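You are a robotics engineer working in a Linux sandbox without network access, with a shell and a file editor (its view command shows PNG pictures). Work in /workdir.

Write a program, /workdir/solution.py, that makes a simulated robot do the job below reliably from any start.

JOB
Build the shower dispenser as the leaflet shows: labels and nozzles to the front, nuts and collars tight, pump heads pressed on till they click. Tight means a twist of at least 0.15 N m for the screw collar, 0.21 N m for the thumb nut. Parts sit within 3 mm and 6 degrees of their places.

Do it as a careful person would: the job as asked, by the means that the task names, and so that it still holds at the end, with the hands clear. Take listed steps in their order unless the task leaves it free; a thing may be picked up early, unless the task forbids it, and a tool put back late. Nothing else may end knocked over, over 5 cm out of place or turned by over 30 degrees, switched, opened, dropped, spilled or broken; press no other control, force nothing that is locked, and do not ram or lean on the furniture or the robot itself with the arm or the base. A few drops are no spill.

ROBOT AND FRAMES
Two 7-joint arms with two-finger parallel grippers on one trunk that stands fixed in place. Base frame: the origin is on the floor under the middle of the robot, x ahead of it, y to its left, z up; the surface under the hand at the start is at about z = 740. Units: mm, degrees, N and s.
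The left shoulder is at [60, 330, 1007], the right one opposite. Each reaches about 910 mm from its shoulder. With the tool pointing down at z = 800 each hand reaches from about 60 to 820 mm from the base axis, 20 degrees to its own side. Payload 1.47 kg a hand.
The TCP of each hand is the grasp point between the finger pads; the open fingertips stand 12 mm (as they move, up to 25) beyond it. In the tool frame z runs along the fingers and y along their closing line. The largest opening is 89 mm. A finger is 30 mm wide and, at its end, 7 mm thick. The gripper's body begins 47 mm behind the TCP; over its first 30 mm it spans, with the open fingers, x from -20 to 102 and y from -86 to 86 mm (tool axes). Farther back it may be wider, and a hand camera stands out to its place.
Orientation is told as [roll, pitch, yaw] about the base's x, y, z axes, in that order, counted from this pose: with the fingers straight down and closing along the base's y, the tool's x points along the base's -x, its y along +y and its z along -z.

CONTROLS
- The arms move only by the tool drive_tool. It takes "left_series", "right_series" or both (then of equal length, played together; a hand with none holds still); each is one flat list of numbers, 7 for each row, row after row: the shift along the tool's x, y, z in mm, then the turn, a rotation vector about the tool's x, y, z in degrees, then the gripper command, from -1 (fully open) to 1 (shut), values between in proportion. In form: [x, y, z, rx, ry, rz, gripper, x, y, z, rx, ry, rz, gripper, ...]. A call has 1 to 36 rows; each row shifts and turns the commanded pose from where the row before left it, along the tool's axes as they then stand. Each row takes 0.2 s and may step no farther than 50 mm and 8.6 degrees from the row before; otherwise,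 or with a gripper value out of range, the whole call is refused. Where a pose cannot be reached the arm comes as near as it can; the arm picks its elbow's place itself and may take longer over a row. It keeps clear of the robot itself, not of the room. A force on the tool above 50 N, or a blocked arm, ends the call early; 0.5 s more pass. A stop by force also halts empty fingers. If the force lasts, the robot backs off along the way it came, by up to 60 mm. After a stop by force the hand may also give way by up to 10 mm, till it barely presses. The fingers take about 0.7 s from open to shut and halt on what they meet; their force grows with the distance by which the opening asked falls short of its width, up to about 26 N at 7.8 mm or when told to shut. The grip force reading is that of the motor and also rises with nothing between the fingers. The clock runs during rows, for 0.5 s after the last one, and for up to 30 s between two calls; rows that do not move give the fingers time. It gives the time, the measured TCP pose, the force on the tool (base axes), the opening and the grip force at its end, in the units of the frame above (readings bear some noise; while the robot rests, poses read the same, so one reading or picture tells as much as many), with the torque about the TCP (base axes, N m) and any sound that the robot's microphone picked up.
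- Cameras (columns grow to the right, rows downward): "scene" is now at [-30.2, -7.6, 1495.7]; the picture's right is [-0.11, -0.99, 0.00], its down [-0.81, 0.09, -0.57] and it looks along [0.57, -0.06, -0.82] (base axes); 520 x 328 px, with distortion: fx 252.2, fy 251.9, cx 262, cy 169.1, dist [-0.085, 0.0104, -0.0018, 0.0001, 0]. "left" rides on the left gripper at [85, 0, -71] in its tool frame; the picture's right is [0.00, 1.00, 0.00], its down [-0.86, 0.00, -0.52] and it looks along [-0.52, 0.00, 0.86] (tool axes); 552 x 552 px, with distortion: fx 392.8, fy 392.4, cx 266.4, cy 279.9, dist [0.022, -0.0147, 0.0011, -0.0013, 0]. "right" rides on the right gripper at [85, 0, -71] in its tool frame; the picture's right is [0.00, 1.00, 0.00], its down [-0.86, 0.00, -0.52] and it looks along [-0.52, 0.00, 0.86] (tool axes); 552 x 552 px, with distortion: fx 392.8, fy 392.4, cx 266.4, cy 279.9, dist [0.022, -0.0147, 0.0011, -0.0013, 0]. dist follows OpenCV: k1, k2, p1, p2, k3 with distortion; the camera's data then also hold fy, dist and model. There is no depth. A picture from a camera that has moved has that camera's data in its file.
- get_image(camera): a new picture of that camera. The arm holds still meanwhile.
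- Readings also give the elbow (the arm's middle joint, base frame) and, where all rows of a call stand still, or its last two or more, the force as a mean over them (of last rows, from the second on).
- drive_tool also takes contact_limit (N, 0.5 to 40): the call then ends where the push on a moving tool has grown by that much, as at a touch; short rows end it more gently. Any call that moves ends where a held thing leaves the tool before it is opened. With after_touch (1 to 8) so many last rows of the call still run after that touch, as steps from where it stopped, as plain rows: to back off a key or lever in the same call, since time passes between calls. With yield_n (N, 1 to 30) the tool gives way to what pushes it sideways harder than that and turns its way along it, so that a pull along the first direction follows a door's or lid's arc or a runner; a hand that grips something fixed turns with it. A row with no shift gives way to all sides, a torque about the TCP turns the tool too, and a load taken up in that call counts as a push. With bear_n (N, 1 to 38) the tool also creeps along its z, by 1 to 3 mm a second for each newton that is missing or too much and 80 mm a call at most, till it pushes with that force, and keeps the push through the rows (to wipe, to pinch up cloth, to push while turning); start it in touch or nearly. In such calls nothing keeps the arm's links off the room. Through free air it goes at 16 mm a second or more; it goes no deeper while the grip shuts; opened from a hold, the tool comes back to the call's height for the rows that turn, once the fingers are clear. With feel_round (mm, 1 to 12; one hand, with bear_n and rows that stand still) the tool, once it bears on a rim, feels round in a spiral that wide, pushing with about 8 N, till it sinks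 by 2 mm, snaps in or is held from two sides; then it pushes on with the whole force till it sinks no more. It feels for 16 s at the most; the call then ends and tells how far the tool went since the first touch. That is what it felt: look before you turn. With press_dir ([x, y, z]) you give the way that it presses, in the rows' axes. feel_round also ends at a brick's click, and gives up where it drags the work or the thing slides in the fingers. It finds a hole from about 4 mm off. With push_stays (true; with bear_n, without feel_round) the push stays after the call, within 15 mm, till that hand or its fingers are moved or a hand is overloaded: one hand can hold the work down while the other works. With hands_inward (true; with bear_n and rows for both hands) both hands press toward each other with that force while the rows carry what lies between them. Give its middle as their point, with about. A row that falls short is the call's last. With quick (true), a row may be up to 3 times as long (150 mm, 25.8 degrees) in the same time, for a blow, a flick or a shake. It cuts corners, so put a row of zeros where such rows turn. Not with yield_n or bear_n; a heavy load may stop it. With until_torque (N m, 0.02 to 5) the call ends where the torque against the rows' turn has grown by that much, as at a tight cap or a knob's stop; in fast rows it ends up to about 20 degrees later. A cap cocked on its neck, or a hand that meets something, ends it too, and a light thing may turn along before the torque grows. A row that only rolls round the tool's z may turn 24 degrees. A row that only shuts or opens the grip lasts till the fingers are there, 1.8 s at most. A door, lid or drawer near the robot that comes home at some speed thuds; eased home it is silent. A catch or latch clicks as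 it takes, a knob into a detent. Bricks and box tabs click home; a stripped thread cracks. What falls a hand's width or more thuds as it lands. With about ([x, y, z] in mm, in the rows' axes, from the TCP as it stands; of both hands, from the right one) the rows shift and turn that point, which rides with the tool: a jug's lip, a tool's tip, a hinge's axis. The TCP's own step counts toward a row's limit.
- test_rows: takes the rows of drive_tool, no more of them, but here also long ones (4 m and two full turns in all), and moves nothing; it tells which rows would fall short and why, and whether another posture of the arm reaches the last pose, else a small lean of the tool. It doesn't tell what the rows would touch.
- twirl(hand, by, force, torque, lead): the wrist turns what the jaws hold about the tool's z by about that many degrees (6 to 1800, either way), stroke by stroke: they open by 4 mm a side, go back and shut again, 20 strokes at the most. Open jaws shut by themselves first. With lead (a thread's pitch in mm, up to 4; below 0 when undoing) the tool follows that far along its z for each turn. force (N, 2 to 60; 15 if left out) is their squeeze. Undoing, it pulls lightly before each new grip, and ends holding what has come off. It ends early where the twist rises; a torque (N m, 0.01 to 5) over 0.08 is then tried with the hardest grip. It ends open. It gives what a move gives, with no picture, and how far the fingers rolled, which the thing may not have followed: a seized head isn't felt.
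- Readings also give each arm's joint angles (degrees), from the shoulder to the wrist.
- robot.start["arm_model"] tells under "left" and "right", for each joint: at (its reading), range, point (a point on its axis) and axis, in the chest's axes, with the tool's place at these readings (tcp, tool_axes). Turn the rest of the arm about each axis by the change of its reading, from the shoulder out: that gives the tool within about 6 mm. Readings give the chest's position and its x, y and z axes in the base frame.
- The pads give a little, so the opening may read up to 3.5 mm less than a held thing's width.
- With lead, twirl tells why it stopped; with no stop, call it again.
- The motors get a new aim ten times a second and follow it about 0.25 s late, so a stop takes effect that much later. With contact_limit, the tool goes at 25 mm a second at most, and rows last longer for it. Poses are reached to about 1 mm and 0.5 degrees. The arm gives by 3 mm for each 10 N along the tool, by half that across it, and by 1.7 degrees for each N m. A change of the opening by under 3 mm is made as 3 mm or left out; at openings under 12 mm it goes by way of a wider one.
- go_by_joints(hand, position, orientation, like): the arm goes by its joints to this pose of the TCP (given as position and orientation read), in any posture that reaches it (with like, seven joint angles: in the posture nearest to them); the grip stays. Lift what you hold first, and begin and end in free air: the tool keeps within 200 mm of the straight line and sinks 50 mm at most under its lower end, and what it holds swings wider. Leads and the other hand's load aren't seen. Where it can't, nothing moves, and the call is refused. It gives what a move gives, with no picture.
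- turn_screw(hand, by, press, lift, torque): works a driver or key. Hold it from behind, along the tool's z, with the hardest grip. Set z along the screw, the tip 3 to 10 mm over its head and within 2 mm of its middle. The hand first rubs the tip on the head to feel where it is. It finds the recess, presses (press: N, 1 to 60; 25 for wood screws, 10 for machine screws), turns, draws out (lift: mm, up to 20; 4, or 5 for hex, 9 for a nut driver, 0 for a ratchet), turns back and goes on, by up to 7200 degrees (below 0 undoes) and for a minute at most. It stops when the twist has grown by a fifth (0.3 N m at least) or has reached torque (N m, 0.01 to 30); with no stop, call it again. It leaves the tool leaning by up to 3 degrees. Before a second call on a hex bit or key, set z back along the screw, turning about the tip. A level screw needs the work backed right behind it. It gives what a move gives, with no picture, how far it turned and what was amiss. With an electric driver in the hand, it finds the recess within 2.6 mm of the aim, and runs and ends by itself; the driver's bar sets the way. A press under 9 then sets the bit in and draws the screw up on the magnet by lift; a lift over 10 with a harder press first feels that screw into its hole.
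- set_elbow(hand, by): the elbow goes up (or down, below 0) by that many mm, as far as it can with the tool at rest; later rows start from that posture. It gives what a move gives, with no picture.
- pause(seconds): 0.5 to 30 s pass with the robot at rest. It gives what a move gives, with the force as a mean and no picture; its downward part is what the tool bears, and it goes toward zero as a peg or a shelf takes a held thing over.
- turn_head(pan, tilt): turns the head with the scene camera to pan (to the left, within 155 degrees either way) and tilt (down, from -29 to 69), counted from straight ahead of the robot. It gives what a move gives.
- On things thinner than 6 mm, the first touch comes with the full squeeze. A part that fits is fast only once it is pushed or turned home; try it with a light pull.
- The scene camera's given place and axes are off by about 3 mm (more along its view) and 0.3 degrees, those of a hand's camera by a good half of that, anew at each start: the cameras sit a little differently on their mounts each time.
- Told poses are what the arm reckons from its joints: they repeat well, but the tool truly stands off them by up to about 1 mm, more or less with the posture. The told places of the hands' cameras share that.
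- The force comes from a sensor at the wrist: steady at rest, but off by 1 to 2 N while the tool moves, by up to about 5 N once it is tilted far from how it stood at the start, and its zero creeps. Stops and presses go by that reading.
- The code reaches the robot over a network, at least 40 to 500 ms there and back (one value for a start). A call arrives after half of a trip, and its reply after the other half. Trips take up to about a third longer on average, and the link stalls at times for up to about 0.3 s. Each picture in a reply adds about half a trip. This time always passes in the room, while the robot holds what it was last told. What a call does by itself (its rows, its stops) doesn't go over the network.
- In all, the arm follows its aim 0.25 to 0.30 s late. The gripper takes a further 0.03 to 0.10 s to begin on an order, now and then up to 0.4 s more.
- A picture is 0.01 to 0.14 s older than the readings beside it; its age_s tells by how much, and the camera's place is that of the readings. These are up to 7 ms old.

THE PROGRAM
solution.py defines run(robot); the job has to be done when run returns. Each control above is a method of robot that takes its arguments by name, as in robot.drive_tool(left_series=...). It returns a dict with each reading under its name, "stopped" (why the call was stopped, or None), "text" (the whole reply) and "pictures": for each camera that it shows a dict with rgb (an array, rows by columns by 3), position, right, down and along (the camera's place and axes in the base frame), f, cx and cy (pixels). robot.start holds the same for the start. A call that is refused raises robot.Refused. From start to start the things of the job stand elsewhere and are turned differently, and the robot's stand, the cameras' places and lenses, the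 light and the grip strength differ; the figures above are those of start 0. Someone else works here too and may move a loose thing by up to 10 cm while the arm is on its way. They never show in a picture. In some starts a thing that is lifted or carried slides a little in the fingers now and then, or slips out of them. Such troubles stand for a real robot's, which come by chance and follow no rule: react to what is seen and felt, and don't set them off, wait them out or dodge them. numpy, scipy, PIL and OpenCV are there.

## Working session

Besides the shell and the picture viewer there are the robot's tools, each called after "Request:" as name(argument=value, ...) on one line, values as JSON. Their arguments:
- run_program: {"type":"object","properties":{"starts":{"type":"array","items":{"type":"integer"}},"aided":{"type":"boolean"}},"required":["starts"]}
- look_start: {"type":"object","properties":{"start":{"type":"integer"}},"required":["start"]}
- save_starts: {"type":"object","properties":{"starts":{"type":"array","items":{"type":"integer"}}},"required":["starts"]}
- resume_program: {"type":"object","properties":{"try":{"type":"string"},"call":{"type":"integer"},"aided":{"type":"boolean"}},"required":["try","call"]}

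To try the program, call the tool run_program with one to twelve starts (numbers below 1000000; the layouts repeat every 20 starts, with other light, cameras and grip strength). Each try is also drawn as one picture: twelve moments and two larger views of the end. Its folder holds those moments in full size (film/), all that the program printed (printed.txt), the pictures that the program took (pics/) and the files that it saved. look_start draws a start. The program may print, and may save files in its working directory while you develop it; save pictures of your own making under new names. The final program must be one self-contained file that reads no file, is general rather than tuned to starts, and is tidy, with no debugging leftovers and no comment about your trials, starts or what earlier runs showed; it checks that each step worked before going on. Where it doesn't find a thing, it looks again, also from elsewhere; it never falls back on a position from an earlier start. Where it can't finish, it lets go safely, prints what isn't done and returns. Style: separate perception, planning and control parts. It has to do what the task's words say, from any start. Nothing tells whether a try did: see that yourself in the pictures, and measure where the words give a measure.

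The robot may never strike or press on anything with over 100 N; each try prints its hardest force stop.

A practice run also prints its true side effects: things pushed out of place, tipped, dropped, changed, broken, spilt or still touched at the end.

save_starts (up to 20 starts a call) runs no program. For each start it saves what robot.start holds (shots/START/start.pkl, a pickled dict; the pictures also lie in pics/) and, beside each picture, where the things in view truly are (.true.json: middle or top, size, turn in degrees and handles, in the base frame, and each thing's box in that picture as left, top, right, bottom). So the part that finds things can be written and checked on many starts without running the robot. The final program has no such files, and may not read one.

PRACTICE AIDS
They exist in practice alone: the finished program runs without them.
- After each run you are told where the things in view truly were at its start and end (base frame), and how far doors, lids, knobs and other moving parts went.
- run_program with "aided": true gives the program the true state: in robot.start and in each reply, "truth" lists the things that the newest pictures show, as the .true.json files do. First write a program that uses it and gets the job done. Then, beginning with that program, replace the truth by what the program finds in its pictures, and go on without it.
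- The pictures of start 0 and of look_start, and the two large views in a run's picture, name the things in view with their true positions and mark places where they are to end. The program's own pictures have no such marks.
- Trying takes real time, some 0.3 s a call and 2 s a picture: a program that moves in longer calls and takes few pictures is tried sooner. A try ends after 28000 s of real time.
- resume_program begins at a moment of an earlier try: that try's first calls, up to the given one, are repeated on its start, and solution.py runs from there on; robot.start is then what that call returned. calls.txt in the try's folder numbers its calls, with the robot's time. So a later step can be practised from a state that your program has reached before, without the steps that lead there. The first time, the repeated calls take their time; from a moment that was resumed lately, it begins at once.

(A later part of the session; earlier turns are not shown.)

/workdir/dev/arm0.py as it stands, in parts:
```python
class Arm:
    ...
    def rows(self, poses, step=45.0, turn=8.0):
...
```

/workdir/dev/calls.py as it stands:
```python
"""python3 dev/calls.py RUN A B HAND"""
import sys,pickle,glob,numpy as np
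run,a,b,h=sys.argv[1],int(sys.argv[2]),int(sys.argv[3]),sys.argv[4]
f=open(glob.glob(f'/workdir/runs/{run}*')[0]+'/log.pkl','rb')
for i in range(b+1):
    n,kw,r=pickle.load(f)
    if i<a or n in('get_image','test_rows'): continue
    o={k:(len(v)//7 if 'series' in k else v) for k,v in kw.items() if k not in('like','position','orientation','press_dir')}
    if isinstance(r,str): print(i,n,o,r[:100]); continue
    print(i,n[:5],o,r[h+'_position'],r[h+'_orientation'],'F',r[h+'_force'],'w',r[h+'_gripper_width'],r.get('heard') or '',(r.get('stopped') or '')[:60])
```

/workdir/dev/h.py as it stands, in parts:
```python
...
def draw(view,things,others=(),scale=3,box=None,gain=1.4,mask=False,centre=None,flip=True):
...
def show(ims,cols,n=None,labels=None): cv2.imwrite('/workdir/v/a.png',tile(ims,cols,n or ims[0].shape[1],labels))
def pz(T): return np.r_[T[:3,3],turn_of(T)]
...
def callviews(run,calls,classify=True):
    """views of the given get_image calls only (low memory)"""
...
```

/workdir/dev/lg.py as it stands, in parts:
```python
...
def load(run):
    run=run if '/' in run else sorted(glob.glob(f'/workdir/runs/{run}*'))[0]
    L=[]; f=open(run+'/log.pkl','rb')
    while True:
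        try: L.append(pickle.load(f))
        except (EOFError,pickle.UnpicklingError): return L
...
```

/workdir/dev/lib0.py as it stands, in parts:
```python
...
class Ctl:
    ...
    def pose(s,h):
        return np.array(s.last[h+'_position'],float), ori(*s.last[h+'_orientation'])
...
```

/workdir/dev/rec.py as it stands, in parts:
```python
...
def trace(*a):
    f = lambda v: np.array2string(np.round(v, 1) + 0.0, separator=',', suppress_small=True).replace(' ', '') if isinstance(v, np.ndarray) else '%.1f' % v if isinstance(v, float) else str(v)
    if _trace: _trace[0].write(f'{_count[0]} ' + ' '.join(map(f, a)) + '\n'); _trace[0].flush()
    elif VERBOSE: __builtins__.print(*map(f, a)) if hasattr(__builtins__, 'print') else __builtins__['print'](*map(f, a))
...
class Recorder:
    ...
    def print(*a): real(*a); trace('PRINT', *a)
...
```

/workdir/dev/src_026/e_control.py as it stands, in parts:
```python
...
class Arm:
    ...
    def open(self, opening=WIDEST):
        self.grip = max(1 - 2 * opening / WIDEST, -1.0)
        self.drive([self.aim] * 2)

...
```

View /workdir/runs/026_start17/film.png

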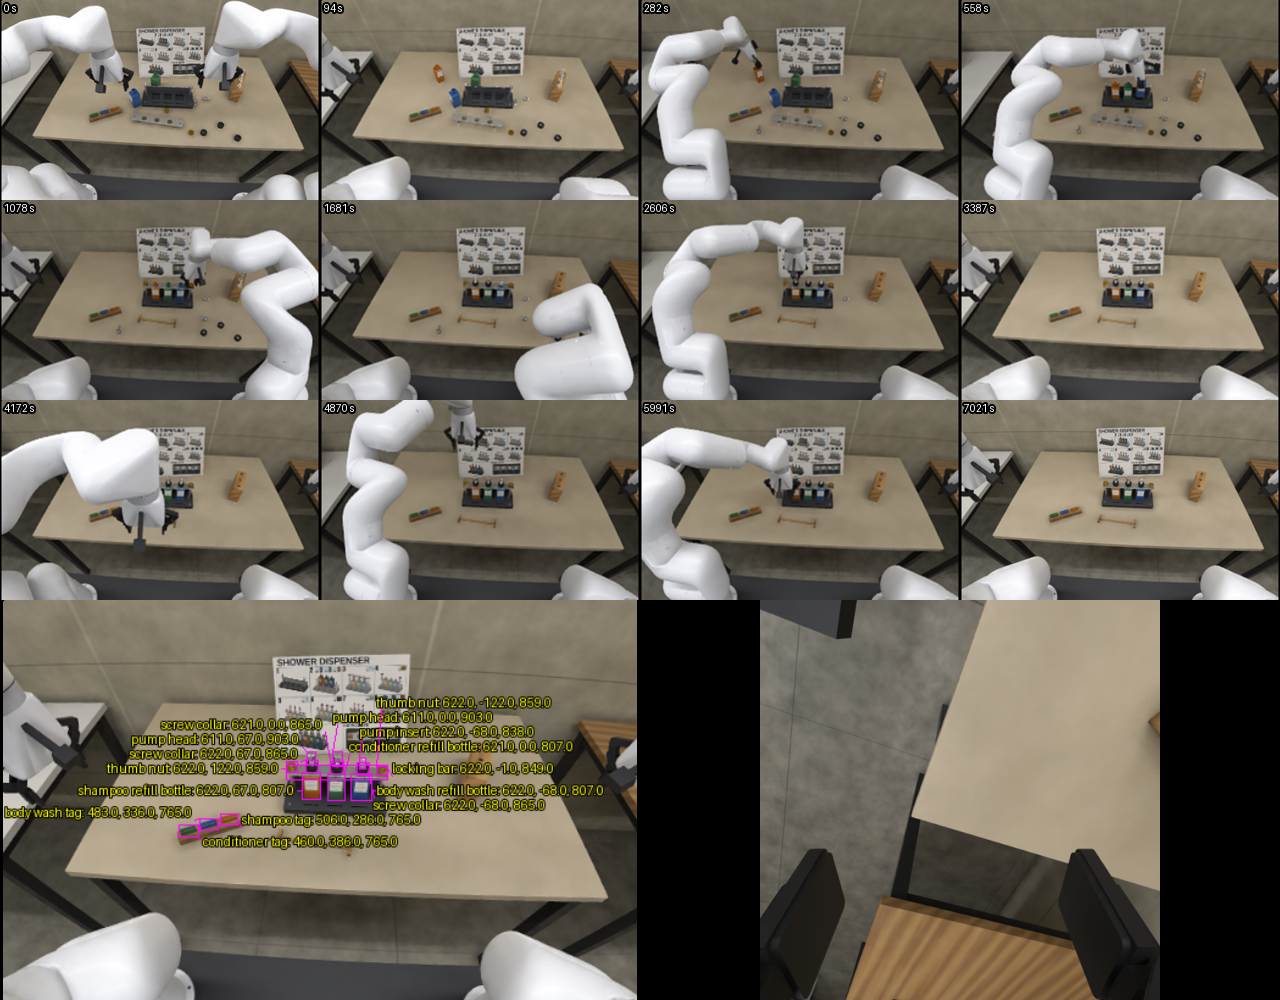

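```bash
cd /workdir && for s in 28 2; do echo == $s; grep -E -B7 -A9 "left the tool" runs/026_start$s/trace.txt | cut -c1-250; done
```

```text
== 28
216 label [np.float64(0.049976030680728645), np.float64(0.0), np.float64(1.0), None]
217 PLAN blue bottle left 1.8 [527.2,553.5,801.] 0.0 tilt 0.0
222 sight 0.69 0.68 175 [1.7,2.,0.,0.,0.,1.3]
225 sight 0.65 0.62 175 [0.,-0.1,0.1,0.,0.,0.1]
232 sight 0.62 0.56 173 [-0.6,-0.4,0.7,0.,0.,-0.9]
236 width 45.9 [-0.6,-0.1,-0.3,0.,0.,-0.2]
238 gripped 0.65 [0.8,1.2,-0.3] [1.2,0.,0.,0.,0.,0.2]
240 PRINT Trouble: the left arm stopped in row 5 (left hand): the held thing left the tool; the commanded pose is now the measured one.
299 seek blue bottle 55.4 [532.5,654.5,763.] 90.0
325 identify blue bottle [(89, 89, 763), (27, 89, 763), (3, 0, 801), (3, 0, 801), (92, 89, 762), (29, 89, 762), (28, 90, 762), (6, 1, 800)]
325 survey 23 []
325 label [np.float64(0.0), None, None, np.float64(-0.014181818181818073)]
333 label [np.float64(0.0), np.float64(1.0), None, np.float64(-0.014181818181818073)]
334 RELAY blue bottle left 8.1 [533.8,667.3,763.] 90.0 [530.,360.,740.] 0.0
339 sight 0.77 0.76 176 [-0.5,-1.1,-0.2,0.,0.,-0.4]
344 sight 0.77 0.79 177 [0.1,-0.3,-0.3,0.,0.,0.1]
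347 sight 0.67 0.42 127 [0.1,-0.3,-0.2,0.,0.,0.]
--
891 PLAN head of the blue bottle right 1.1 [350.2,-450.1,749.3] 0.4 tilt 0.0
896 sight 0.75 0.75 153 [-0.6,-0.2,-0.3,0.,0.,0.5]
902 sight 0.75 0.78 153 [0.,0.2,0.5,0.,0.,-0.2]
907 sight 0.75 0.81 151 [0.1,0.,-0.1,0.,0.,0.2]
908 width 22.1 [0.1,0.2,0.,0.2,0.,0.1]
910 gripped 0.89 [0.5,0.,0.4] [-0.1,0.,0.,0.,0.,0.4]
912 HEARD thud
912 PRINT Trouble: the right arm stopped in row 23 (right hand): the held thing left the tool; the commanded pose is now the measured one.
971 seek pump head 14.0 [727.5,-226.9,748.1] 90.0
995 identify pump head [(9, 179, 749), (9, 0, 749), (8, 180, 771), (7, 0, 771), (6, 89, 748), (5, 0, 749), (5, 89, 748), (4, 89, 770), (4, 89, 770), (4, 89, 748), (4, 180, 749), (3, 0, 771), (3, 89, 748), (3, 180, 771), (2, 89, 770), (1, 89, 770), (1
995 seek pump head 13.0 [718.,175.1,749.2] 0.0
1019 identify pump head [(6, 179, 771), (5, 179, 749), (5, 89, 770), (5, 0, 749), (4, 180, 749), (4, 0, 771), (4, 89, 748), (4, 89, 748), (3, 89, 770), (3, 0, 749), (3, 89, 748), (3, 89, 748), (2, 89, 770), (2, 89, 770), (1, 180, 771), (1, 0, 771), (
1019 seek pump head 9.5 [558.9,-69.3,911.8] 0.0
1043 identify pump head [(7, 0, 903), (5, 0, 911), (4, 0, 771), (2, 0, 771), (7, 5, 912), (7, 4, 902), (6, 4, 911), (4, 14, 770)]
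1043 survey 22 ['pump head']
1113 seek pump head 6.8 [558.6,-69.1,903.2] 0.0
1137 identify pump head [(8, 0, 911), (7, 0, 903), (6, 89, 770), (5, 89, 770), (5, 89, 770), (2, 89, 770), (10, 83, 761), (9, 5, 901), (8, 5, 912), (8, 5, 902)]
== 2
635 PLAN head of the orange bottle right 0.2 [580.,-356.2,749.2] 0.0 tilt 0.0
640 sight 0.73 0.73 154 [-0.1,0.1,-0.4,0.,0.,3.1]
646 sight 0.79 0.82 153 [0.2,0.2,-0.5,0.,0.,-0.1]
653 sight 0.78 0.87 151 [0.3,0.1,-0.4,0.,0.,0.2]
657 width 22.0 [-0.3,-0.1,0.5,0.2,0.3,0.]
659 gripped 0.88 [0.1,0.,0.3] [0.3,-0.1,0.,0.,0.,0.3]
661 HEARD thud
661 PRINT Trouble: the right arm stopped in row 27 (right hand): the held thing left the tool; the commanded pose is now the measured one.
662 HEARD thud, thud
720 seek pump head 20.8 [681.5,62.2,748.1] 90.0
736 identify pump head [(17, 0, 771), (17, 0, 749), (16, 180, 771), (12, 89, 770), (11, 89, 748), (11, 89, 770), (10, 89, 770), (9, 0, 771), (9, 0, 749), (8, 180, 771), (7, 89, 748), (6, 89, 770), (6, 89, 748), (4, 180, 749), (4, 89, 748), (3, 180, 7
736 seek pump head 9.3 [562.5,16.,911.7] 0.0
760 identify pump head [(7, 0, 903), (7, 0, 911), (5, 89, 770), (5, 89, 770), (4, 89, 770), (4, 0, 771), (3, 0, 771), (2, 180, 771), (2, 179, 771), (2, 89, 770), (10, 2, 911), (9, 8, 902), (9, 3, 912), (4, 100, 770)]
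760 seek pump head 8.4 [661.2,31.7,748.1] 90.0
784 identify pump head [(9, 89, 770), (9, 89, 770), (7, 89, 770), (7, 0, 771), (6, 0, 749), (5, 179, 749), (5, 89, 748), (5, 89, 748), (4, 89, 748), (4, 180, 771), (3, 89, 770), (3, 180, 771), (3, 0, 771), (3, 89, 748), (2, 180, 749), (2, 0, 749), (1
784 survey 22 ['pump head']
854 seek pump head 11.1 [689.6,64.4,748.1] 90.0
--
911 PLAN head of the orange bottle right 0.2 [477.2,-250.6,749.2] 0.0 tilt 0.0
916 sight 0.64 0.65 153 [0.9,0.4,-0.4,0.,0.,-1.3]
922 sight 0.64 0.67 153 [0.,0.2,-0.3,0.,0.,0.3]
929 sight 0.67 0.75 151 [0.,-0.1,0.1,0.,0.,-0.7]
931 width 21.6 [0.,0.2,-0.8,-0.2,0.,-0.2]
933 gripped 0.64 [-0.2,-0.2,0.3] [-0.1,0.,0.,0.,0.,-0.2]
935 HEARD thud
935 PRINT Trouble: the right arm stopped in row 19 (right hand): the held thing left the tool; the commanded pose is now the measured one.
994 seek pump head 41.3 [370.4,-43.6,749.2] 180.0
1018 identify pump head [(37, 179, 749), (23, 0, 749), (23, 89, 748), (19, 89, 748), (14, 180, 749), (11, 89, 748), (9, 0, 749), (8, 89, 748), (40, 177, 748), (40, 177, 748), (22, 0, 749), (22, 89, 748)]
1018 seek pump head 23.2 [673.,58.3,749.2] 180.0
1042 identify pump head [(10, 0, 771), (9, 180, 771), (9, 89, 770), (9, 180, 771), (8, 89, 770), (8, 89, 770), (7, 89, 770), (7, 89, 748), (6, 0, 771), (6, 0, 749), (6, 89, 748), (6, 180, 749), (5, 89, 748), (4, 0, 749), (3, 180, 749), (3, 89, 748), 
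1042 seek pump head 21.3 [706.7,69.8,749.2] 0.0
1050 identify pump head [(24, 89, 770), (16, 89, 770), (16, 179, 771), (16, 0, 771), (16, 89, 770), (14, 0, 749), (14, 0, 771), (12, 89, 748), (11, 180, 771), (11, 89, 770), (7, 179, 749), (4, 89, 748), (4, 0, 749), (4, 89, 748), (3, 180, 749), (1, 8
1050 survey 23 []
1051 PLAN head of the orange bottle right 3.2 [596.,-261.6,749.2] 0.0 tilt 0.0
1057 sight 0.78 0.77 153 [0.3,0.5,-1.,0.,0.,1.5]
```

```bash
cd /workdir && awk '/PLAN green tag/{f=1} f' runs/026_start29/trace.txt | head -48 | cut -c1-250
```

```text
819 PLAN green tag left 11.5 [367.9,457.,765.] 0.0 tilt -32.0
824 sight 0.94 0.94 109 [-1.2,-1.6,-0.2,0.,0.,0.1]
830 sight 0.90 0.93 109 [-0.4,-0.1,-0.5,0.,0.,-0.8]
837 sight 0.93 0.98 103 [-0.5,-0.1,-0.4,0.,0.,0.2]
839 width 41.9 [0.5,0.1,0.3,-0.2,0.,0.]
841 gripped 1.00 [-0.3,0.,0.] [0.3,0.,0.,0.,0.,0.1]
847 held 0.58 0.66 108 [-0.8,0.,-3.5,0.,0.,-0.1] [0.,0.,-3.8] [0.,7.4,0.4]
847 built 0.64 456 [-0.2,0.1,0.,0.,0.,-0.2]
850 held 0.94 0.95 111 [0.1,0.,-2.1,0.,0.,0.] [0.,0.,-2.1] [0.,-1.6,-0.2]
850 built 0.62 831 [0.1,0.,0.1,0.,0.,0.]
855 touch h=0.4 [-0.4,-0.6] [1.2,0.1,2.4] 
859 confirm 0.99 107 [-0.3,-1.,0.2,0.,0.,0.2]
863 PLAN blue tag left 6.0 [369.3,402.1,765.] 0.0 tilt -32.0
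868 sight 0.91 0.90 109 [-4.4,-1.9,0.3,0.,0.,-0.9]
874 sight 0.86 0.89 109 [0.1,0.1,0.1,0.,0.,-0.2]
881 sight 0.86 0.90 105 [0.1,0.,0.1,0.,0.,0.2]
882 width 41.9 [-0.8,0.1,-0.4,-0.1,0.1,0.1]
884 gripped 0.93 [0.1,0.,0.2] [0.2,0.,0.,0.,0.,0.4]
894 held 0.94 0.83 98 [-3.8,0.,-3.,0.1,0.,-0.1] [-0.2,0.,-4.4] [0.,5.4,0.5]
894 built 0.68 355 [-1.6,-0.3,0.6,0.,0.,0.3]
900 held 0.92 0.92 99 [-3.3,0.1,1.3,0.1,0.,-0.1] [-0.1,0.,0.1] [0.,0.4,0.3]
900 built 0.59 641 [-0.6,-0.1,0.7,0.,0.,0.4]
905 touch h=15.4 [-0.1,-0.2] [1.3,0.6,2.2] 
906 felt None
906 touch h=11.0 [3.6,1.8] [-1.3,4.5,10.3] 
907 touch h=10.5 [4.,2.1] [0.9,0.6,2.] 
908 felt stopped in row 5 (left hand): it sank and bears again, or is held from two sides; the commanded pose is now the measured one
908 touch h=-11.5 [-13.4,-1.3] [0.,1.,2.3] 
912 confirm 0.21 107 [0.1,0.5,0.6,0.,0.,1.6]
912 PRINT Trouble: the blue tag does not sit in its place.
971 seek blue tag 55.0 [443.6,-69.2,741.8] 90.0
987 identify blue tag [(81, 89, 741), (77, 89, 741), (31, 89, 763), (23, 89, 763), (1, 0, 765), (82, 89, 743), (80, 89, 743), (77, 99, 745), (38, 93, 762)]
987 survey 23 []
987 label [np.float64(-0.025374855824682685), np.float64(-0.005002084201750856), np.float64(0.024371953505811783), np.float64(0.004907721020253053)]
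995 label [np.float64(-0.025374855824682685), np.float64(-0.005002084201750856), np.float64(0.024371953505811783), np.float64(0.004907721020253053)]
1003 label [np.float64(-0.025374855824682685), np.float64(-0.005002084201750856), np.float64(0.024371953505811783), np.float64(0.004907721020253053)]
1011 label [np.float64(-0.025374855824682685), np.float64(-0.005002084201750856), np.float64(0.024371953505811783), np.float64(0.004907721020253053)]
1019 PRINT Trouble: the label of the blue tag is not to be seen.
1073 seek blue tag 57.8 [443.7,-69.3,741.8] 90.0
1089 identify blue tag [(76, 89, 741), (63, 89, 741), (28, 89, 763), (21, 89, 763), (1, 0, 765), (84, 90, 743), (84, 89, 743), (82, 97, 745), (38, 93, 762)]
1089 survey 23 []
1089 label [np.float64(-0.030857437351027528), np.float64(-0.010409389408970293), np.float64(0.028933883264591898), np.float64(0.00974968883971783)]
1097 label [np.float64(-0.030857437351027528), np.float64(-0.010409389408970293), np.float64(0.028933883264591898), np.float64(0.00974968883971783)]
1105 label [np.float64(-0.030857437351027528), np.float64(-0.010409389408970293), np.float64(0.028933883264591898), np.float64(0.00974968883971783)]
1113 label [np.float64(-0.030857437351027528), np.float64(-0.010409389408970293), np.float64(0.028933883264591898), np.float64(0.00974968883971783)]
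1121 PRINT Trouble: the label of the blue tag is not to be seen.
1175 seek blue tag 52.7 [444.,-69.2,741.8] 90.0
1191 identify blue tag [(75, 89, 741), (63, 89, 741), (30, 89, 763), (22, 89, 763), (1, 0, 765), (85, 90, 743), (85, 90, 743), (84, 97, 745), (39, 92, 762)]
```

```bash
cd /workdir && cat > /tmp/d1.py <<'E'
exec(open('/workdir/dev/h.py').read())
V=callviews('026_start29',[841,847,850,859,884,894,900,912])
ims=[]
for i,v in V.items():
    print(i,pz(v.tool),v.pose[:3,2]); ims.append(draw(v,[],scale=1))
show(ims,4,480,labels=[str(i) for i in V])
E
python3 /tmp/d1.py; python3 dev/calls.py 026_start29 885 912 left | cut -c1-200
```

```text
841 [377.7  455.4  795.1  172.6    1.44 -49.49] [-0.89 -0.02 -0.45]
847 [462.7    0.3  837.    -0.18 148.1   -0.18] [ 0.89  0.   -0.45]
850 [463.5    0.6  820.8   -0.18 148.1   -0.18] [ 0.89  0.   -0.45]
859 [462.4    1.3  837.5    0.02 148.1    0.35] [ 0.89  0.   -0.45]
884 [372.9  400.2  793.8  172.84   0.8  -49.4 ] [-0.89 -0.01 -0.45]
894 [464.   -66.1  835.6    1.01 147.8   -0.65] [ 0.89 -0.02 -0.45]
900 [464.6  -66.9  819.9    0.98 148.4   -0.52] [ 0.89 -0.01 -0.46]
912 [453.   -68.8  822.9   -1.99 150.87  -0.83] [ 0.87  0.01 -0.5 ]
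885 drive {'left_series': 6, 'contact_limit': 12} [372.4, 400.2, 811.0] [0.1, -31.9, -179.5] F [-1.4, 0.3, -0.8] w 41.9  
886 drive {'left_series': 36} [463.3, -65.9, 886.2] [-0.3, -32.2, -0.3] F [1.0, 0.7, 1.7] w 41.9  
887 drive {'left_series': 2} [463.9, -66.8, 835.7] [-0.3, -32.2, -0.3] F [1.2, 0.7, 1.8] w 41.9  
888 pause {'seconds': 0.5} [464.1, -66.4, 835.7] [-0.3, -32.2, -0.2] F [1.1, 0.7, 1.7] w 41.9  
889 drive {'left_series': 1} [465.3, -66.6, 836.0] [0.3, -31.6, -1.0] F [0.9, 0.5, 1.7] w 41.9  
890 drive {'left_series': 1} [465.5, -66.2, 835.7] [-0.3, -32.2, -0.8] F [1.1, 0.4, 1.6] w 41.9  
891 drive {'left_series': 1} [465.5, -66.1, 835.8] [0.3, -31.6, -1.0] F [1.0, 0.8, 1.5] w 41.9  
892 drive {'left_series': 1} [464.1, -66.0, 835.6] [-0.3, -32.2, -0.7] F [1.2, 0.7, 1.6] w 41.9  
893 pause {'seconds': 0.5} [464.0, -66.1, 835.6] [-0.3, -32.2, -0.7] F [1.1, 0.6, 1.6] w 41.9  
895 drive {'left_series': 2} [466.0, -66.9, 820.0] [0.4, -32.1, -1.0] F [1.1, 0.5, 1.8] w 41.9  
896 drive {'left_series': 1} [464.4, -66.8, 821.3] [-0.2, -31.6, -0.2] F [1.1, 0.7, 1.6] w 41.9  
897 drive {'left_series': 1} [465.6, -67.0, 819.8] [-0.3, -32.1, -0.1] F [1.2, 0.5, 1.7] w 41.9  
898 drive {'left_series': 1} [464.4, -67.1, 819.9] [-0.2, -31.6, -0.7] F [1.1, 0.6, 1.7] w 41.9  
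899 pause {'seconds': 0.5} [464.6, -66.9, 819.9] [-0.2, -31.6, -0.7] F [1.1, 0.5, 1.6] w 41.9  
901 drive {'left_series': 1} [466.4, -66.4, 819.6] [-0.2, -32.1, 0.4] F [1.1, 0.7, 1.6] w 41.9  
902 drive {'left_series': 1} [465.2, -67.5, 819.5] [-0.2, -32.1, 0.3] F [1.1, 0.7, 1.6] w 41.9  
903 drive {'left_series': 1} [466.5, -67.7, 820.7] [0.3, -31.6, -0.4] F [1.2, 0.6, 1.7] w 41.9  
904 drive {'left_series': 1} [466.3, -66.4, 819.6] [-0.2, -32.1, 0.3] F [1.1, 0.7, 1.6] w 41.9  
905 drive {'left_series': 17, 'contact_limit': 3.5} [465.9, -67.4, 814.5] [-0.2, -32.1, 0.3] F [1.3, 0.6, 2.2] w 41.9  stopped in row 7 (left hand): the force on the tool changed 
906 drive {'left_series': 5, 'bear_n': 9, 'feel_round': 4} [469.6, -65.4, 810.1] [-0.3, -31.8, 1.9] F [-1.3, 4.5, 10.3] w 41.9  
907 drive {'left_series': 11, 'contact_limit': 3.5} [470.0, -65.1, 809.6] [-0.4, -31.9, 2.0] F [0.9, 0.6, 2.0] w 41.9  stopped in row 4 (left hand): the force on the tool changed 
908 drive {'left_series': 5, 'bear_n': 9, 'feel_round': 4} [452.6, -68.5, 787.6] [-1.1, -29.1, 1.8] F [0.0, 1.0, 2.3] w 41.9  stopped in row 5 (left hand): it sank and bears again, or is
909 drive {'left_series': 2} [452.9, -68.8, 787.9] [-1.1, -29.1, 1.8] F [0.9, 0.5, 1.8] w 56.0  
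910 drive {'left_series': 3} [453.1, -68.6, 822.7] [-1.2, -29.1, 1.9] F [1.0, 0.8, 1.0] w 56.0  
911 pause {'seconds': 0.5} [453.0, -68.8, 822.9] [-1.1, -29.1, 1.8] F [1.0, 0.5, 1.4] w 56.0  
```

View /workdir/v/a.png

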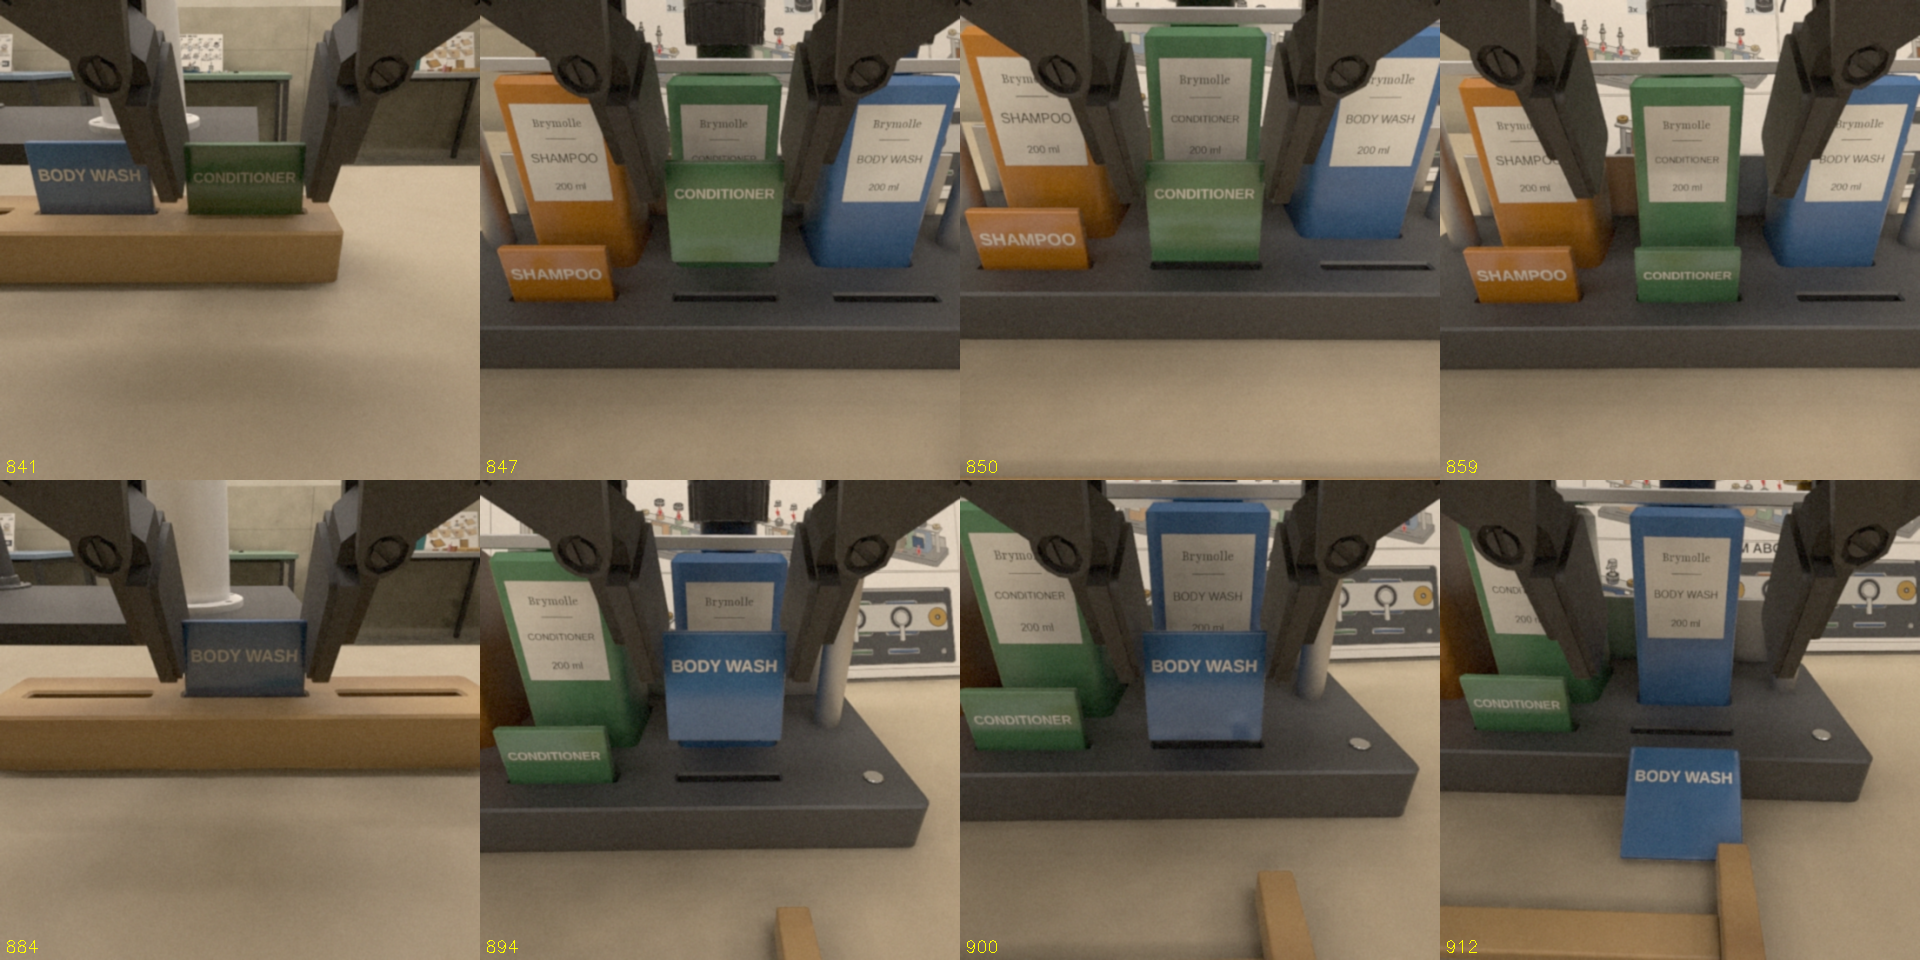

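```bash
cd /workdir && cat > /tmp/d1.py <<'E'
import pickle,sys,glob
for run in sorted(glob.glob('runs/026_*')):
    f=open(run+'/log.pkl','rb'); i=-1
    while 1:
        try: n,kw,r=pickle.load(f)
        except EOFError: break
        i+=1
        if 'feel_round' in kw:
            print(run,i,[l for l in r['text'].split('\n') if not l.startswith(('left_','right_','chest','head','t:'))], [k for k in r if not k.startswith(('left_','right_'))])
E
python3 /tmp/d1.py | cut -c1-700; grep -h "held" runs/026_*/trace.txt | awk '{print $3,$4,$5,$6,$7,$8}' | python3 -c "
import sys,numpy as np
for l in sys.stdin:
    p=l.split()
    try: v=np.array(eval(p[3]))
    except: continue
    if np.linalg.norm(v[:3])>2: print(l.strip())"
```

```text
runs/026_start14 149 ["left joints allow a turn about the tool's z of: [130.0, -250.0]", 'the left tool went since the first touch: [-0.1, 0.3, -13.8]', 'stopped in row 5 (left hand): it sank and bears again, or is held from two sides; the commanded pose is now the measured one'] ['stopped', 'text', 't', "left joints allow a turn about the tool's z of", 'the left tool went since the first touch', 'chest position', 'chest axes', 'head pan, tilt', 'stopped in row 5 (left hand)', 'pictures']
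runs/026_start14 193 ["left joints allow a turn about the tool's z of: [60.0, -330.0]", 'the left tool went since the first touch: [0.1, -0.9, -0.1]'] ['stopped', 'text', 't', "left joints allow a turn about the tool's z of", 'the left tool went since the first touch', 'chest position', 'chest axes', 'head pan, tilt', 'pictures']
runs/026_start14 703 ["right joints allow a turn about the tool's z of: [340.0, -40.0]", 'the right tool went since the first touch: [-0.4, -1.1, -5.3]', 'stopped in row 5 (right hand): it sank and bears again, or is held from two sides; the commanded pose is now the measured one'] ['stopped', 'text', 't', "right joints allow a turn about the tool's z of", 'the right tool went since the first touch', 'chest position', 'chest axes', 'head pan, tilt', 'stopped in row 5 (right hand)', 'pictures']
runs/026_start14 993 ["left joints allow a turn about the tool's z of: [90.0, -340.0]", 'the left tool went since the first touch: [-1.1, 1.3, -0.8]'] ['stopped', 'text', 't', "left joints allow a turn about the tool's z of", 'the left tool went since the first touch', 'chest position', 'chest axes', 'head pan, tilt', 'pictures']
runs/026_start17 251 ["left joints allow a turn about the tool's z of: [320.0, -50.0]", 'the left tool went since the first touch: [-0.6, 0.8, 0.2]'] ['stopped', 'text', 't', "left joints allow a turn about the tool's z of", 'the left tool went since the first touch', 'chest position', 'chest axes', 'head pan, tilt', 'pictures']
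runs/026_start17 302 ["left joints allow a turn about the tool's z of: [130.0, -260.0]", 'the left tool went since the first touch: [-0.6, 0.3, -14.2]', 'stopped in row 5 (left hand): it sank and bears again, or is held from two sides; the commanded pose is now the measured one'] ['stopped', 'text', 't', "left joints allow a turn about the tool's z of", 'the left tool went since the first touch', 'chest position', 'chest axes', 'head pan, tilt', 'stopped in row 5 (left hand)', 'pictures']
runs/026_start17 651 ["right joints allow a turn about the tool's z of: [340.0, -40.0]", 'the right tool went since the first touch: [-0.6, -2.2, -0.3]'] ['stopped', 'text', 't', "right joints allow a turn about the tool's z of", 'the right tool went since the first touch', 'chest position', 'chest axes', 'head pan, tilt', 'pictures']
runs/026_start17 868 ["left joints allow a turn about the tool's z of: [30.0, -350.0]", 'the left tool went since the first touch: [1.3, 1.4, 0.1]'] ['stopped', 'text', 't', "left joints allow a turn about the tool's z of", 'the left tool went since the first touch', 'chest position', 'chest axes', 'head pan, tilt', 'pictures']
runs/026_start2 104 ["left joints allow a turn about the tool's z of: [150.0, -240.0]", 'the left tool went since the first touch: [0.3, 0.7, -14.1]', 'stopped in row 5 (left hand): it sank and bears again, or is held from two sides; the commanded pose is now the measured one'] ['stopped', 'text', 't', "left joints allow a turn about the tool's z of", 'the left tool went since the first touch', 'chest position', 'chest axes', 'head pan, tilt', 'stopped in row 5 (left hand)', 'pictures']
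runs/026_start2 146 ["left joints allow a turn about the tool's z of: [150.0, -230.0]", 'the left tool went since the first touch: [0.1, 1.6, -14.1]', 'stopped in row 5 (left hand): it sank and bears again, or is held from two sides; the commanded pose is now the measured one'] ['stopped', 'text', 't', "left joints allow a turn about the tool's z of", 'the left tool went since the first touch', 'chest position', 'chest axes', 'head pan, tilt', 'stopped in row 5 (left hand)', 'pictures']
runs/026_start2 191 ["left joints allow a turn about the tool's z of: [150.0, -240.0]", 'the left tool went since the first touch: [-0.9, 0.4, 0.2]'] ['stopped', 'text', 't', "left joints allow a turn about the tool's z of", 'the left tool went since the first touch', 'chest position', 'chest axes', 'head pan, tilt', 'pictures']
runs/026_start2 326 ["right joints allow a turn about the tool's z of: [330.0, -60.0]", 'the right tool went since the first touch: [1.0, -0.1, -2.3]'] ['stopped', 'text', 't', "right joints allow a turn about the tool's z of", 'the right tool went since the first touch', 'chest position', 'chest axes', 'head pan, tilt', 'pictures']
runs/026_start2 527 ["right joints allow a turn about the tool's z of: [340.0, -50.0]", 'the right tool went since the first touch: [-0.8, -0.4, -5.2]', 'stopped in row 5 (right hand): it sank and bears again, or is held from two sides; the commanded pose is now the measured one'] ['stopped', 'text', 't', "right joints allow a turn about the tool's z of", 'the right tool went since the first touch', 'chest position', 'chest axes', 'head pan, tilt', 'stopped in row 5 (right hand)', 'pictures']
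runs/026_start2 579 ["right joints allow a turn about the tool's z of: [360.0, -50.0]", 'the right tool went since the first touch: [-2.9, -2.1, 0.3]', 'stopped in row 5 (right hand): it sank and bears again, or is held from two sides; the commanded pose is now the measured one'] ['stopped', 'text', 't', "right joints allow a turn about the tool's z of", 'the right tool went since the first touch', 'chest position', 'chest axes', 'head pan, tilt', 'stopped in row 5 (right hand)', 'pictures']
runs/026_start2 627 ["right joints allow a turn about the tool's z of: [360.0, -50.0]", 'the right tool went since the first touch: [-1.4, -0.9, -5.4]', 'stopped in row 5 (right hand): it sank and bears again, or is held from two sides; the commanded pose is now the measured one'] ['stopped', 'text', 't', "right joints allow a turn about the tool's z of", 'the right tool went since the first touch', 'chest position', 'chest axes', 'head pan, tilt', 'stopped in row 5 (right hand)', 'pictures']
runs/026_start20 103 ["left joints allow a turn about the tool's z of: [150.0, -230.0]", 'the left tool went since the first touch: [-1.5, -0.4, 0.3]'] ['stopped', 'text', 't', "left joints allow a turn about the tool's z of", 'the left tool went since the first touch', 'chest position', 'chest axes', 'head pan, tilt', 'pictures']
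runs/026_start20 152 ["left joints allow a turn about the tool's z of: [330.0, -30.0]", 'the left tool went since the first touch: [-4.4, -1.1, 0.8]'] ['stopped', 'text', 't', "left joints allow a turn about the tool's z of", 'the left tool went since the first touch', 'chest position', 'chest axes', 'head pan, tilt', 'pictures']
runs/026_start20 194 ["left joints allow a turn about the tool's z of: [140.0, -250.0]", 'the left tool went since the first touch: [0.8, -0.2, -13.3]', 'stopped in row 5 (left hand): it sank and bears again, or is held from two sides; the commanded pose is now the measured one'] ['stopped', 'text', 't', "left joints allow a turn about the tool's z of", 'the left tool went since the first touch', 'chest position', 'chest axes', 'head pan, tilt', 'stopped in row 5 (left hand)', 'pictures']
runs/026_start20 539 ["right joints allow a turn about the tool's z of: [340.0, -50.0]", 'the right tool went since the first touch: [-0.9, -0.3, -5.4]', 'stopped in row 5 (right hand): it sank and bears again, or is held from two sides; the commanded pose is now the measured one'] ['stopped', 'text', 't', "right joints allow a turn about the tool's z of", 'the right tool went since the first touch', 'chest position', 'chest axes', 'head pan, tilt', 'stopped in row 5 (right hand)', 'pictures']
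runs/026_start20 626 ["right joints allow a turn about the tool's z of: [340.0, -50.0]", 'the right tool went since the first touch: [-1.4, -2.5, -5.3]', 'stopped in row 5 (right hand): it sank and bears again, or is held from two sides; the commanded pose is now the measured one'] ['stopped', 'text', 't', "right joints allow a turn about the tool's z of", 'the right tool went since the first touch', 'chest position', 'chest axes', 'head pan, tilt', 'stopped in row 5 (right hand)', 'pictures']
runs/026_start20 905 ["left joints allow a turn about the tool's z of: [100.0, -250.0]", 'the left tool went since the first touch: [-0.1, 0.7, -16.2]', 'stopped in row 5 (left hand): it sank and bears again, or is held from two sides; the commanded pose is now the measured one'] ['stopped', 'text', 't', "left joints allow a turn about the tool's z of", 'the left tool went since the first touch', 'chest position', 'chest axes', 'head pan, tilt', 'stopped in row 5 (left hand)', 'pictures']
runs/026_start20 959 ["left joints allow a turn about the tool's z of: [100.0, -250.0]", 'the left tool went since the first touch: [-0.7, 0.3, -15.2]', 'stopped in row 5 (left hand): it sank and bears again, or is held from two sides; the commanded pose is now the measured one'] ['stopped', 'text', 't', "left joints allow a turn about the tool's z of", 'the left tool went since the first touch', 'chest position', 'chest axes', 'head pan, tilt', 'stopped in row 5 (left hand)', 'pictures']
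runs/026_start20 1011 ["left joints allow a turn about the tool's z of: [100.0, -250.0]", 'the left tool went since the first touch: [-1.0, 0.9, -14.7]', 'stopped in row 5 (left hand): it sank and bears again, or is held from two sides; the commanded pose is now the measured one'] ['stopped', 'text', 't', "left joints allow a turn about the tool's z of", 'the left tool went since the first touch', 'chest position', 'chest axes', 'head pan, tilt', 'stopped in row 5 (left hand)', 'pictures']
runs/026_start28 209 ["left joints allow a turn about the tool's z of: [150.0, -240.0]", 'the left tool went since the first touch: [0.9, 1.4, -14.0]', 'stopped in row 5 (left hand): it sank and bears again, or is held from two sides; the commanded pose is now the measured one'] ['stopped', 'text', 't', "left joints allow a turn about the tool's z of", 'the left tool went since the first touch', 'chest position', 'chest axes', 'head pan, tilt', 'stopped in row 5 (left hand)', 'pictures']
runs/026_start28 803 ["right joints allow a turn about the tool's z of: [340.0, -30.0]", 'the right tool went since the first touch: [-0.5, -0.7, -5.1]', 'stopped in row 5 (right hand): it sank and bears again, or is held from two sides; the commanded pose is now the measured one'] ['stopped', 'text', 't', "right joints allow a turn about the tool's z of", 'the right tool went since the first touch', 'chest position', 'chest axes', 'head pan, tilt', 'stopped in row 5 (right hand)', 'pictures']
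runs/026_start29 105 ["left joints allow a turn about the tool's z of: [330.0, -60.0]", 'the left tool went since the first touch: [-2.6, -0.2, 0.3]'] ['stopped', 'text', 't', "left joints allow a turn about the tool's z of", 'the left tool went since the first touch', 'chest position', 'chest axes', 'head pan, tilt', 'pictures']
runs/026_start29 163 ["left joints allow a turn about the tool's z of: [340.0, -40.0]", 'the left tool went since the first touch: [-0.8, -2.7, 0.2]'] ['stopped', 'text', 't', "left joints allow a turn about the tool's z of", 'the left tool went since the first touch', 'chest position', 'chest axes', 'head pan, tilt', 'pictures']
runs/026_start29 212 ["left joints allow a turn about the tool's z of: [300.0, -80.0]", 'the left tool went since the first touch: [-0.9, 1.0, 0.5]'] ['stopped', 'text', 't', "left joints allow a turn about the tool's z of", 'the left tool went since the first touch', 'chest position', 'chest axes', 'head pan, tilt', 'pictures']
runs/026_start29 302 ["right joints allow a turn about the tool's z of: [320.0, -60.0]", 'the right tool went since the first touch: [0.0, 0.0, -1.2]', 'stopped in row 5 (right hand): it sank and bears again, or is held from two sides; the commanded pose is now the measured one'] ['stopped', 'text', 't', "right joints allow a turn about the tool's z of", 'the right tool went since the first touch', 'chest position', 'chest axes', 'head pan, tilt', 'stopped in row 5 (right hand)', 'pictures']
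runs/026_start29 513 ["right joints allow a turn about the tool's z of: [340.0, -60.0]", 'the right tool went since the first touch: [-2.4, -2.6, 0.3]', 'stopped in row 5 (right hand): it sank and bears again, or is held from two sides; the commanded pose is now the measured one'] ['stopped', 'text', 't', "right joints allow a turn about the tool's z of", 'the right tool went since the first touch', 'chest position', 'chest axes', 'head pan, tilt', 'stopped in row 5 (right hand)', 'pictures']
runs/026_start29 566 ["right joints allow a turn about the tool's z of: [330.0, -60.0]", 'the right tool went since the first touch: [-1.9, -2.7, 0.1]', 'stopped in row 5 (right hand): it sank and bears again, or is held from two sides; the commanded pose is now the measured one'] ['stopped', 'text', 't', "right joints allow a turn about the tool's z of", 'the right tool went since the first touch', 'chest position', 'chest axes', 'head pan, tilt', 'stopped in row 5 (right hand)', 'pictures']
runs/026_start29 906 ["left joints allow a turn about the tool's z of: [100.0, -240.0]", 'the left tool went since the first touch: [3.7, 2.2, -4.0]'] ['stopped', 'text', 't', "left joints allow a turn about the tool's z of", 'the left tool went since the first touch', 'chest position', 'chest axes', 'head pan, tilt', 'pictures']
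runs/026_start29 908 ["left joints allow a turn about the tool's z of: [100.0, -240.0]", 'the left tool went since the first touch: [-17.8, -2.6, -21.8]', 'stopped in row 5 (left hand): it sank and bears again, or is held from two sides; the commanded pose is now the measured one'] ['stopped', 'text', 't', "left joints allow a turn about the tool's z of", 'the left tool went since the first touch', 'chest position', 'chest axes', 'head pan, tilt', 'stopped in row 5 (left hand)', 'pictures']Traceback (most recent call last):
  File "<string>", line 7, in <module>
    if np.linalg.norm(v[:3])>2: print(l.strip())
                      ~^^^^
IndexError: too many indices for array: array is 0-dimensional, but 1 were indexed
```

```bash
cd /workdir && cat > dev/st.py <<'E'
"""python3 dev/st.py RUNPREFIX [all]: one line per step that was not plain"""
import sys,glob,re,numpy as np
for run in sorted(glob.glob(f'/workdir/runs/{sys.argv[1]}*')):
    print('==',run[-11:]); cur=None; rows=[]
    for l in open(run+'/trace.txt'):
        p=l.split()
        if len(p)<2: continue
        if p[1] in('PLAN','RELAY'):
            m=re.match(r'\d+ (\w+) (.*?) (left|right) ',l); cur=[p[0]+(' R ' if p[1]=='RELAY' else ' ')+m[2].replace(' of the','').replace(' bottle','')+' '+m[3][0]]; rows.append(cur)
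        elif cur is None: continue
        elif p[1]=='touch': cur.append('h'+p[2][2:]+p[3]+('*' if 'snap' in l else ''))
        elif p[1]=='felt': cur.append('F' if 'sank' in l else 'f')
        elif p[1]=='held':
            v=np.array(eval(p[5]))
            if np.linalg.norm(v[:3])>2 or float(p[2])<0.5: cur.append('HELD'+p[2]+str(v[:3]).replace(' ',','))
        elif p[1]=='PRINT': cur.append('!!'+' '.join(p[3:9]))
        elif p[1]=='HEARD': cur.append('HEARD '+' '.join(p[2:]))
        elif p[1]=='confirm':
            v=np.array(eval(p[4]))
            if abs(v[5])>2.5 or abs(v[2])>2.5 or float(p[2])<0.6: cur.append('CONF'+p[2]+p[4])
    for r in rows:
        if len(r)>2+('head' in r[0]) or len(sys.argv)>2: print(' '.join(r)[:330])
E
python3 dev/st.py 026
```

```text
== 026_start14
103 orange l h13.6[0.6,-0.1] F h0.3[0.4,-0.3]
157 green l h12.6[0.4,0.] f h-0.8[0.5,-0.6]
660 collar green r h12.0[0.2,0.6] F h6.7[0.5,-0.1]
908 orange tag l HELD0.77[-2.1,,0.,,,0.7] h0.2[0.5,0.]
956 green tag l HELD0.77[-1.5,,0.2,,1.4] h16.0[0.2,0.2] f h-0.9[-0.7,1.1]
1001 blue tag l h4.3[0.5,0.2] !!dispenser is built.
== 026_start17
216 green l h6.5[-0.4,-1.1] f h-0.0[-0.2,-0.7]
259 blue l h12.0[0.4,0.9] F h-1.2[0.2,0.7]
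497 insert green r HELD0.90[-0.8,,0.,,,2.9] HELD0.87[,0.4,-0.1,-2.6] h-0.3[-1.,0.4]
614 collar green r h11.7[0.6,-0.3] f h5.7[0.,-2.3]
714 head orange l h6.4[1.,0.] h-0.7[1.3,-0.3]* CONF0.84[1.5,-0.1,-1.8,0.,0.,7.] !!the head of the orange bottle
839 head orange l h1.1[0.5,-0.3] h1.0[0.6,-0.1] f h1.0[2.3,1.3] !!the pump head does not come HEARD pop HEARD thud
1432 head green r h6.4[0.1,-0.1] h-1.0[0.,0.8]* !!there is no way to take !!no pump head is to be !!no pump head is to be !!no pump head is to be
2465 R pump head r !!the pump head is no longer !!no pump head is to be !!no pump head is to be !!no pump head is to be !!done: head of the blue bottle,
== /026_start2
62 orange l h13.1[-0.1,0.8] F h-0.8[0.3,1.]
112 green l h13.1[0.7,0.8] F h-0.4[1.1,2.1]
154 blue l h11.3[0.,0.9] f h-2.1[-0.7,0.9]
283 right thumb nut r h12.4[-0.1,0.6] f h4.0[0.9,1.2]
336 insert orange r HELD0.89[-0.9,,0.,,,5.1] h3.6[-0.3,-0.4]
392 insert green r HELD0.88[,0.4,,0.,,-4.,] h-0.4[-0.3,0.7]
437 insert blue r HELD0.87[,1.1,,0.,,-1.7] h0.4[0.7,0.3]
493 collar orange r h10.4[0.5,0.3] F h5.5[0.,0.]
535 collar green r h10.9[0.4,0.2] F h6.3[-2.7,-2.]
594 collar blue r h10.8[0.7,0.5] F h5.6[0.3,-0.3]
635 head orange r HEARD thud !!the right arm stopped in row HEARD thud, thud
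1051 head orange r h6.2[0.7,0.2] h-0.8[1.,0.8]* !!there is no way to take !!there is no way to take !!there is no way to take !!there is no way to take !!there is no way to take !!there is no way to take !!there is no way to take !!there is no way to take !!done: head of the green bottle,
== 026_start20
62 orange l h13.6[0.2,0.9] f h-0.2[-1.1,1.2]
111 green l h13.9[0.2,-0.5] f h0.4[-4.1,-1.1]
160 blue l HELD0.75[,0.,,,0.2,-2.2] h12.4[-0.1,0.9] F h-1.5[1.6,1.2]
346 insert orange r HELD0.80[,2.9,,0.,,-3.1] HELD0.84[,2.2,,0.1,-4.1] h0.6[-0.1,-0.1]
452 insert blue r HELD0.76[,3.,,,0.,,-3.2] HELD0.83[,2.9,,0.,,-4.8] h0.8[0.4,0.1]
495 collar orange r h11.8[0.3,0.1] F h6.2[0.3,0.4]
580 collar blue r h11.4[0.6,0.2] F h5.4[-0.7,-1.9]
866 orange tag l h15.9[-0.4,-0.2] F h-0.4[-0.4,0.4]
913 green tag l h15.5[0.1,0.2] F h-0.1[-0.5,0.]
967 blue tag l HELD0.78[-3.6,,0.1,,0.3] HELD0.63[-5.5,,0.3,,2.4] h15.6[0.5,0.3] F h-0.1[-0.8,1.] !!dispenser is built.
== 026_start28
168 green l HELD0.71[,0.,,-1.4,,1.8] h13.3[0.,1.] F h-0.9[0.7,2.4]
367 blue l HELD0.75[,0.,,-0.9,-3.8] h-0.2[-0.2,0.8]
586 insert green r HELD0.91[,1.,,,0.,,-1.8] h0.5[0.,0.5]
627 insert blue r HELD0.89[,1.,,-0.1,-2.8] h-0.0[-0.5,0.3]
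763 collar blue r h11.0[0.3,0.5] F h5.9[0.4,0.3]
891 head blue r HEARD thud !!the right arm stopped in row !!no pump head is to be !!there is no way to take !!no pump head is to be !!no pump head is to be !!there is no way to take !!no pump head is to be !!no pump head is to be !!done: head of the blue bottle,
== 026_start29
70 orange l h14.4[0.8,0.2] f h0.1[-1.7,-0.9]
121 green l h13.3[-0.1,-0.8] f h-0.0[-0.8,-3.7]
171 blue l h13.5[0.1,-0.5] f h-0.4[-1.4,-0.4]
220 locking bar l HELD0.80[,0.1,-0.4,-2.7] h0.4[0.5,-0.4]
272 left thumb nut r h12.3[-0.3,-0.1] F h4.8[-0.5,-0.8]
357 insert orange r HELD0.87[,1.6,-0.2,-1.8] HELD0.90[,1.3,,0.,,-2.5] h0.3[-0.5,0.3]
393 insert green r HELD0.91[,1.4,-0.1,-4.5] HELD0.91[,1.,,,0.,,-2.1] h0.5[-0.3,0.3]
431 insert blue r HELD0.92[,1.8,,0.,,-4.3] HELD0.91[,1.4,,0.,,-2.5] h0.2[0.2,0.1]
467 collar orange r h10.0[0.2,0.3] F h5.9[-1.8,-2.1]
528 collar green r h9.9[-0.3,-0.2] F h6.3[-1.4,-2.3]
765 orange tag l HELD0.69[-1.8,,0.1,-4.1] h0.2[0.2,-0.3]
819 green tag l HELD0.58[-0.8,,0.,,-3.5] HELD0.94[,0.1,,0.,,-2.1] h0.4[-0.4,-0.6]
863 blue tag l HELD0.94[-3.8,,0.,,-3.,] HELD0.92[-3.3,,0.1,,1.3] h15.4[-0.1,-0.2] f h11.0[3.6,1.8] h10.5[4.,2.1] F h-11.5[-13.4,-1.3] CONF0.21[0.1,0.5,0.6,0.,0.,1.6] !!the blue tag does not sit !!the label of the blue tag !!the label of the blue tag !!the label of the blue tag !!the label of the blue tag !!the label of the blue 
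```

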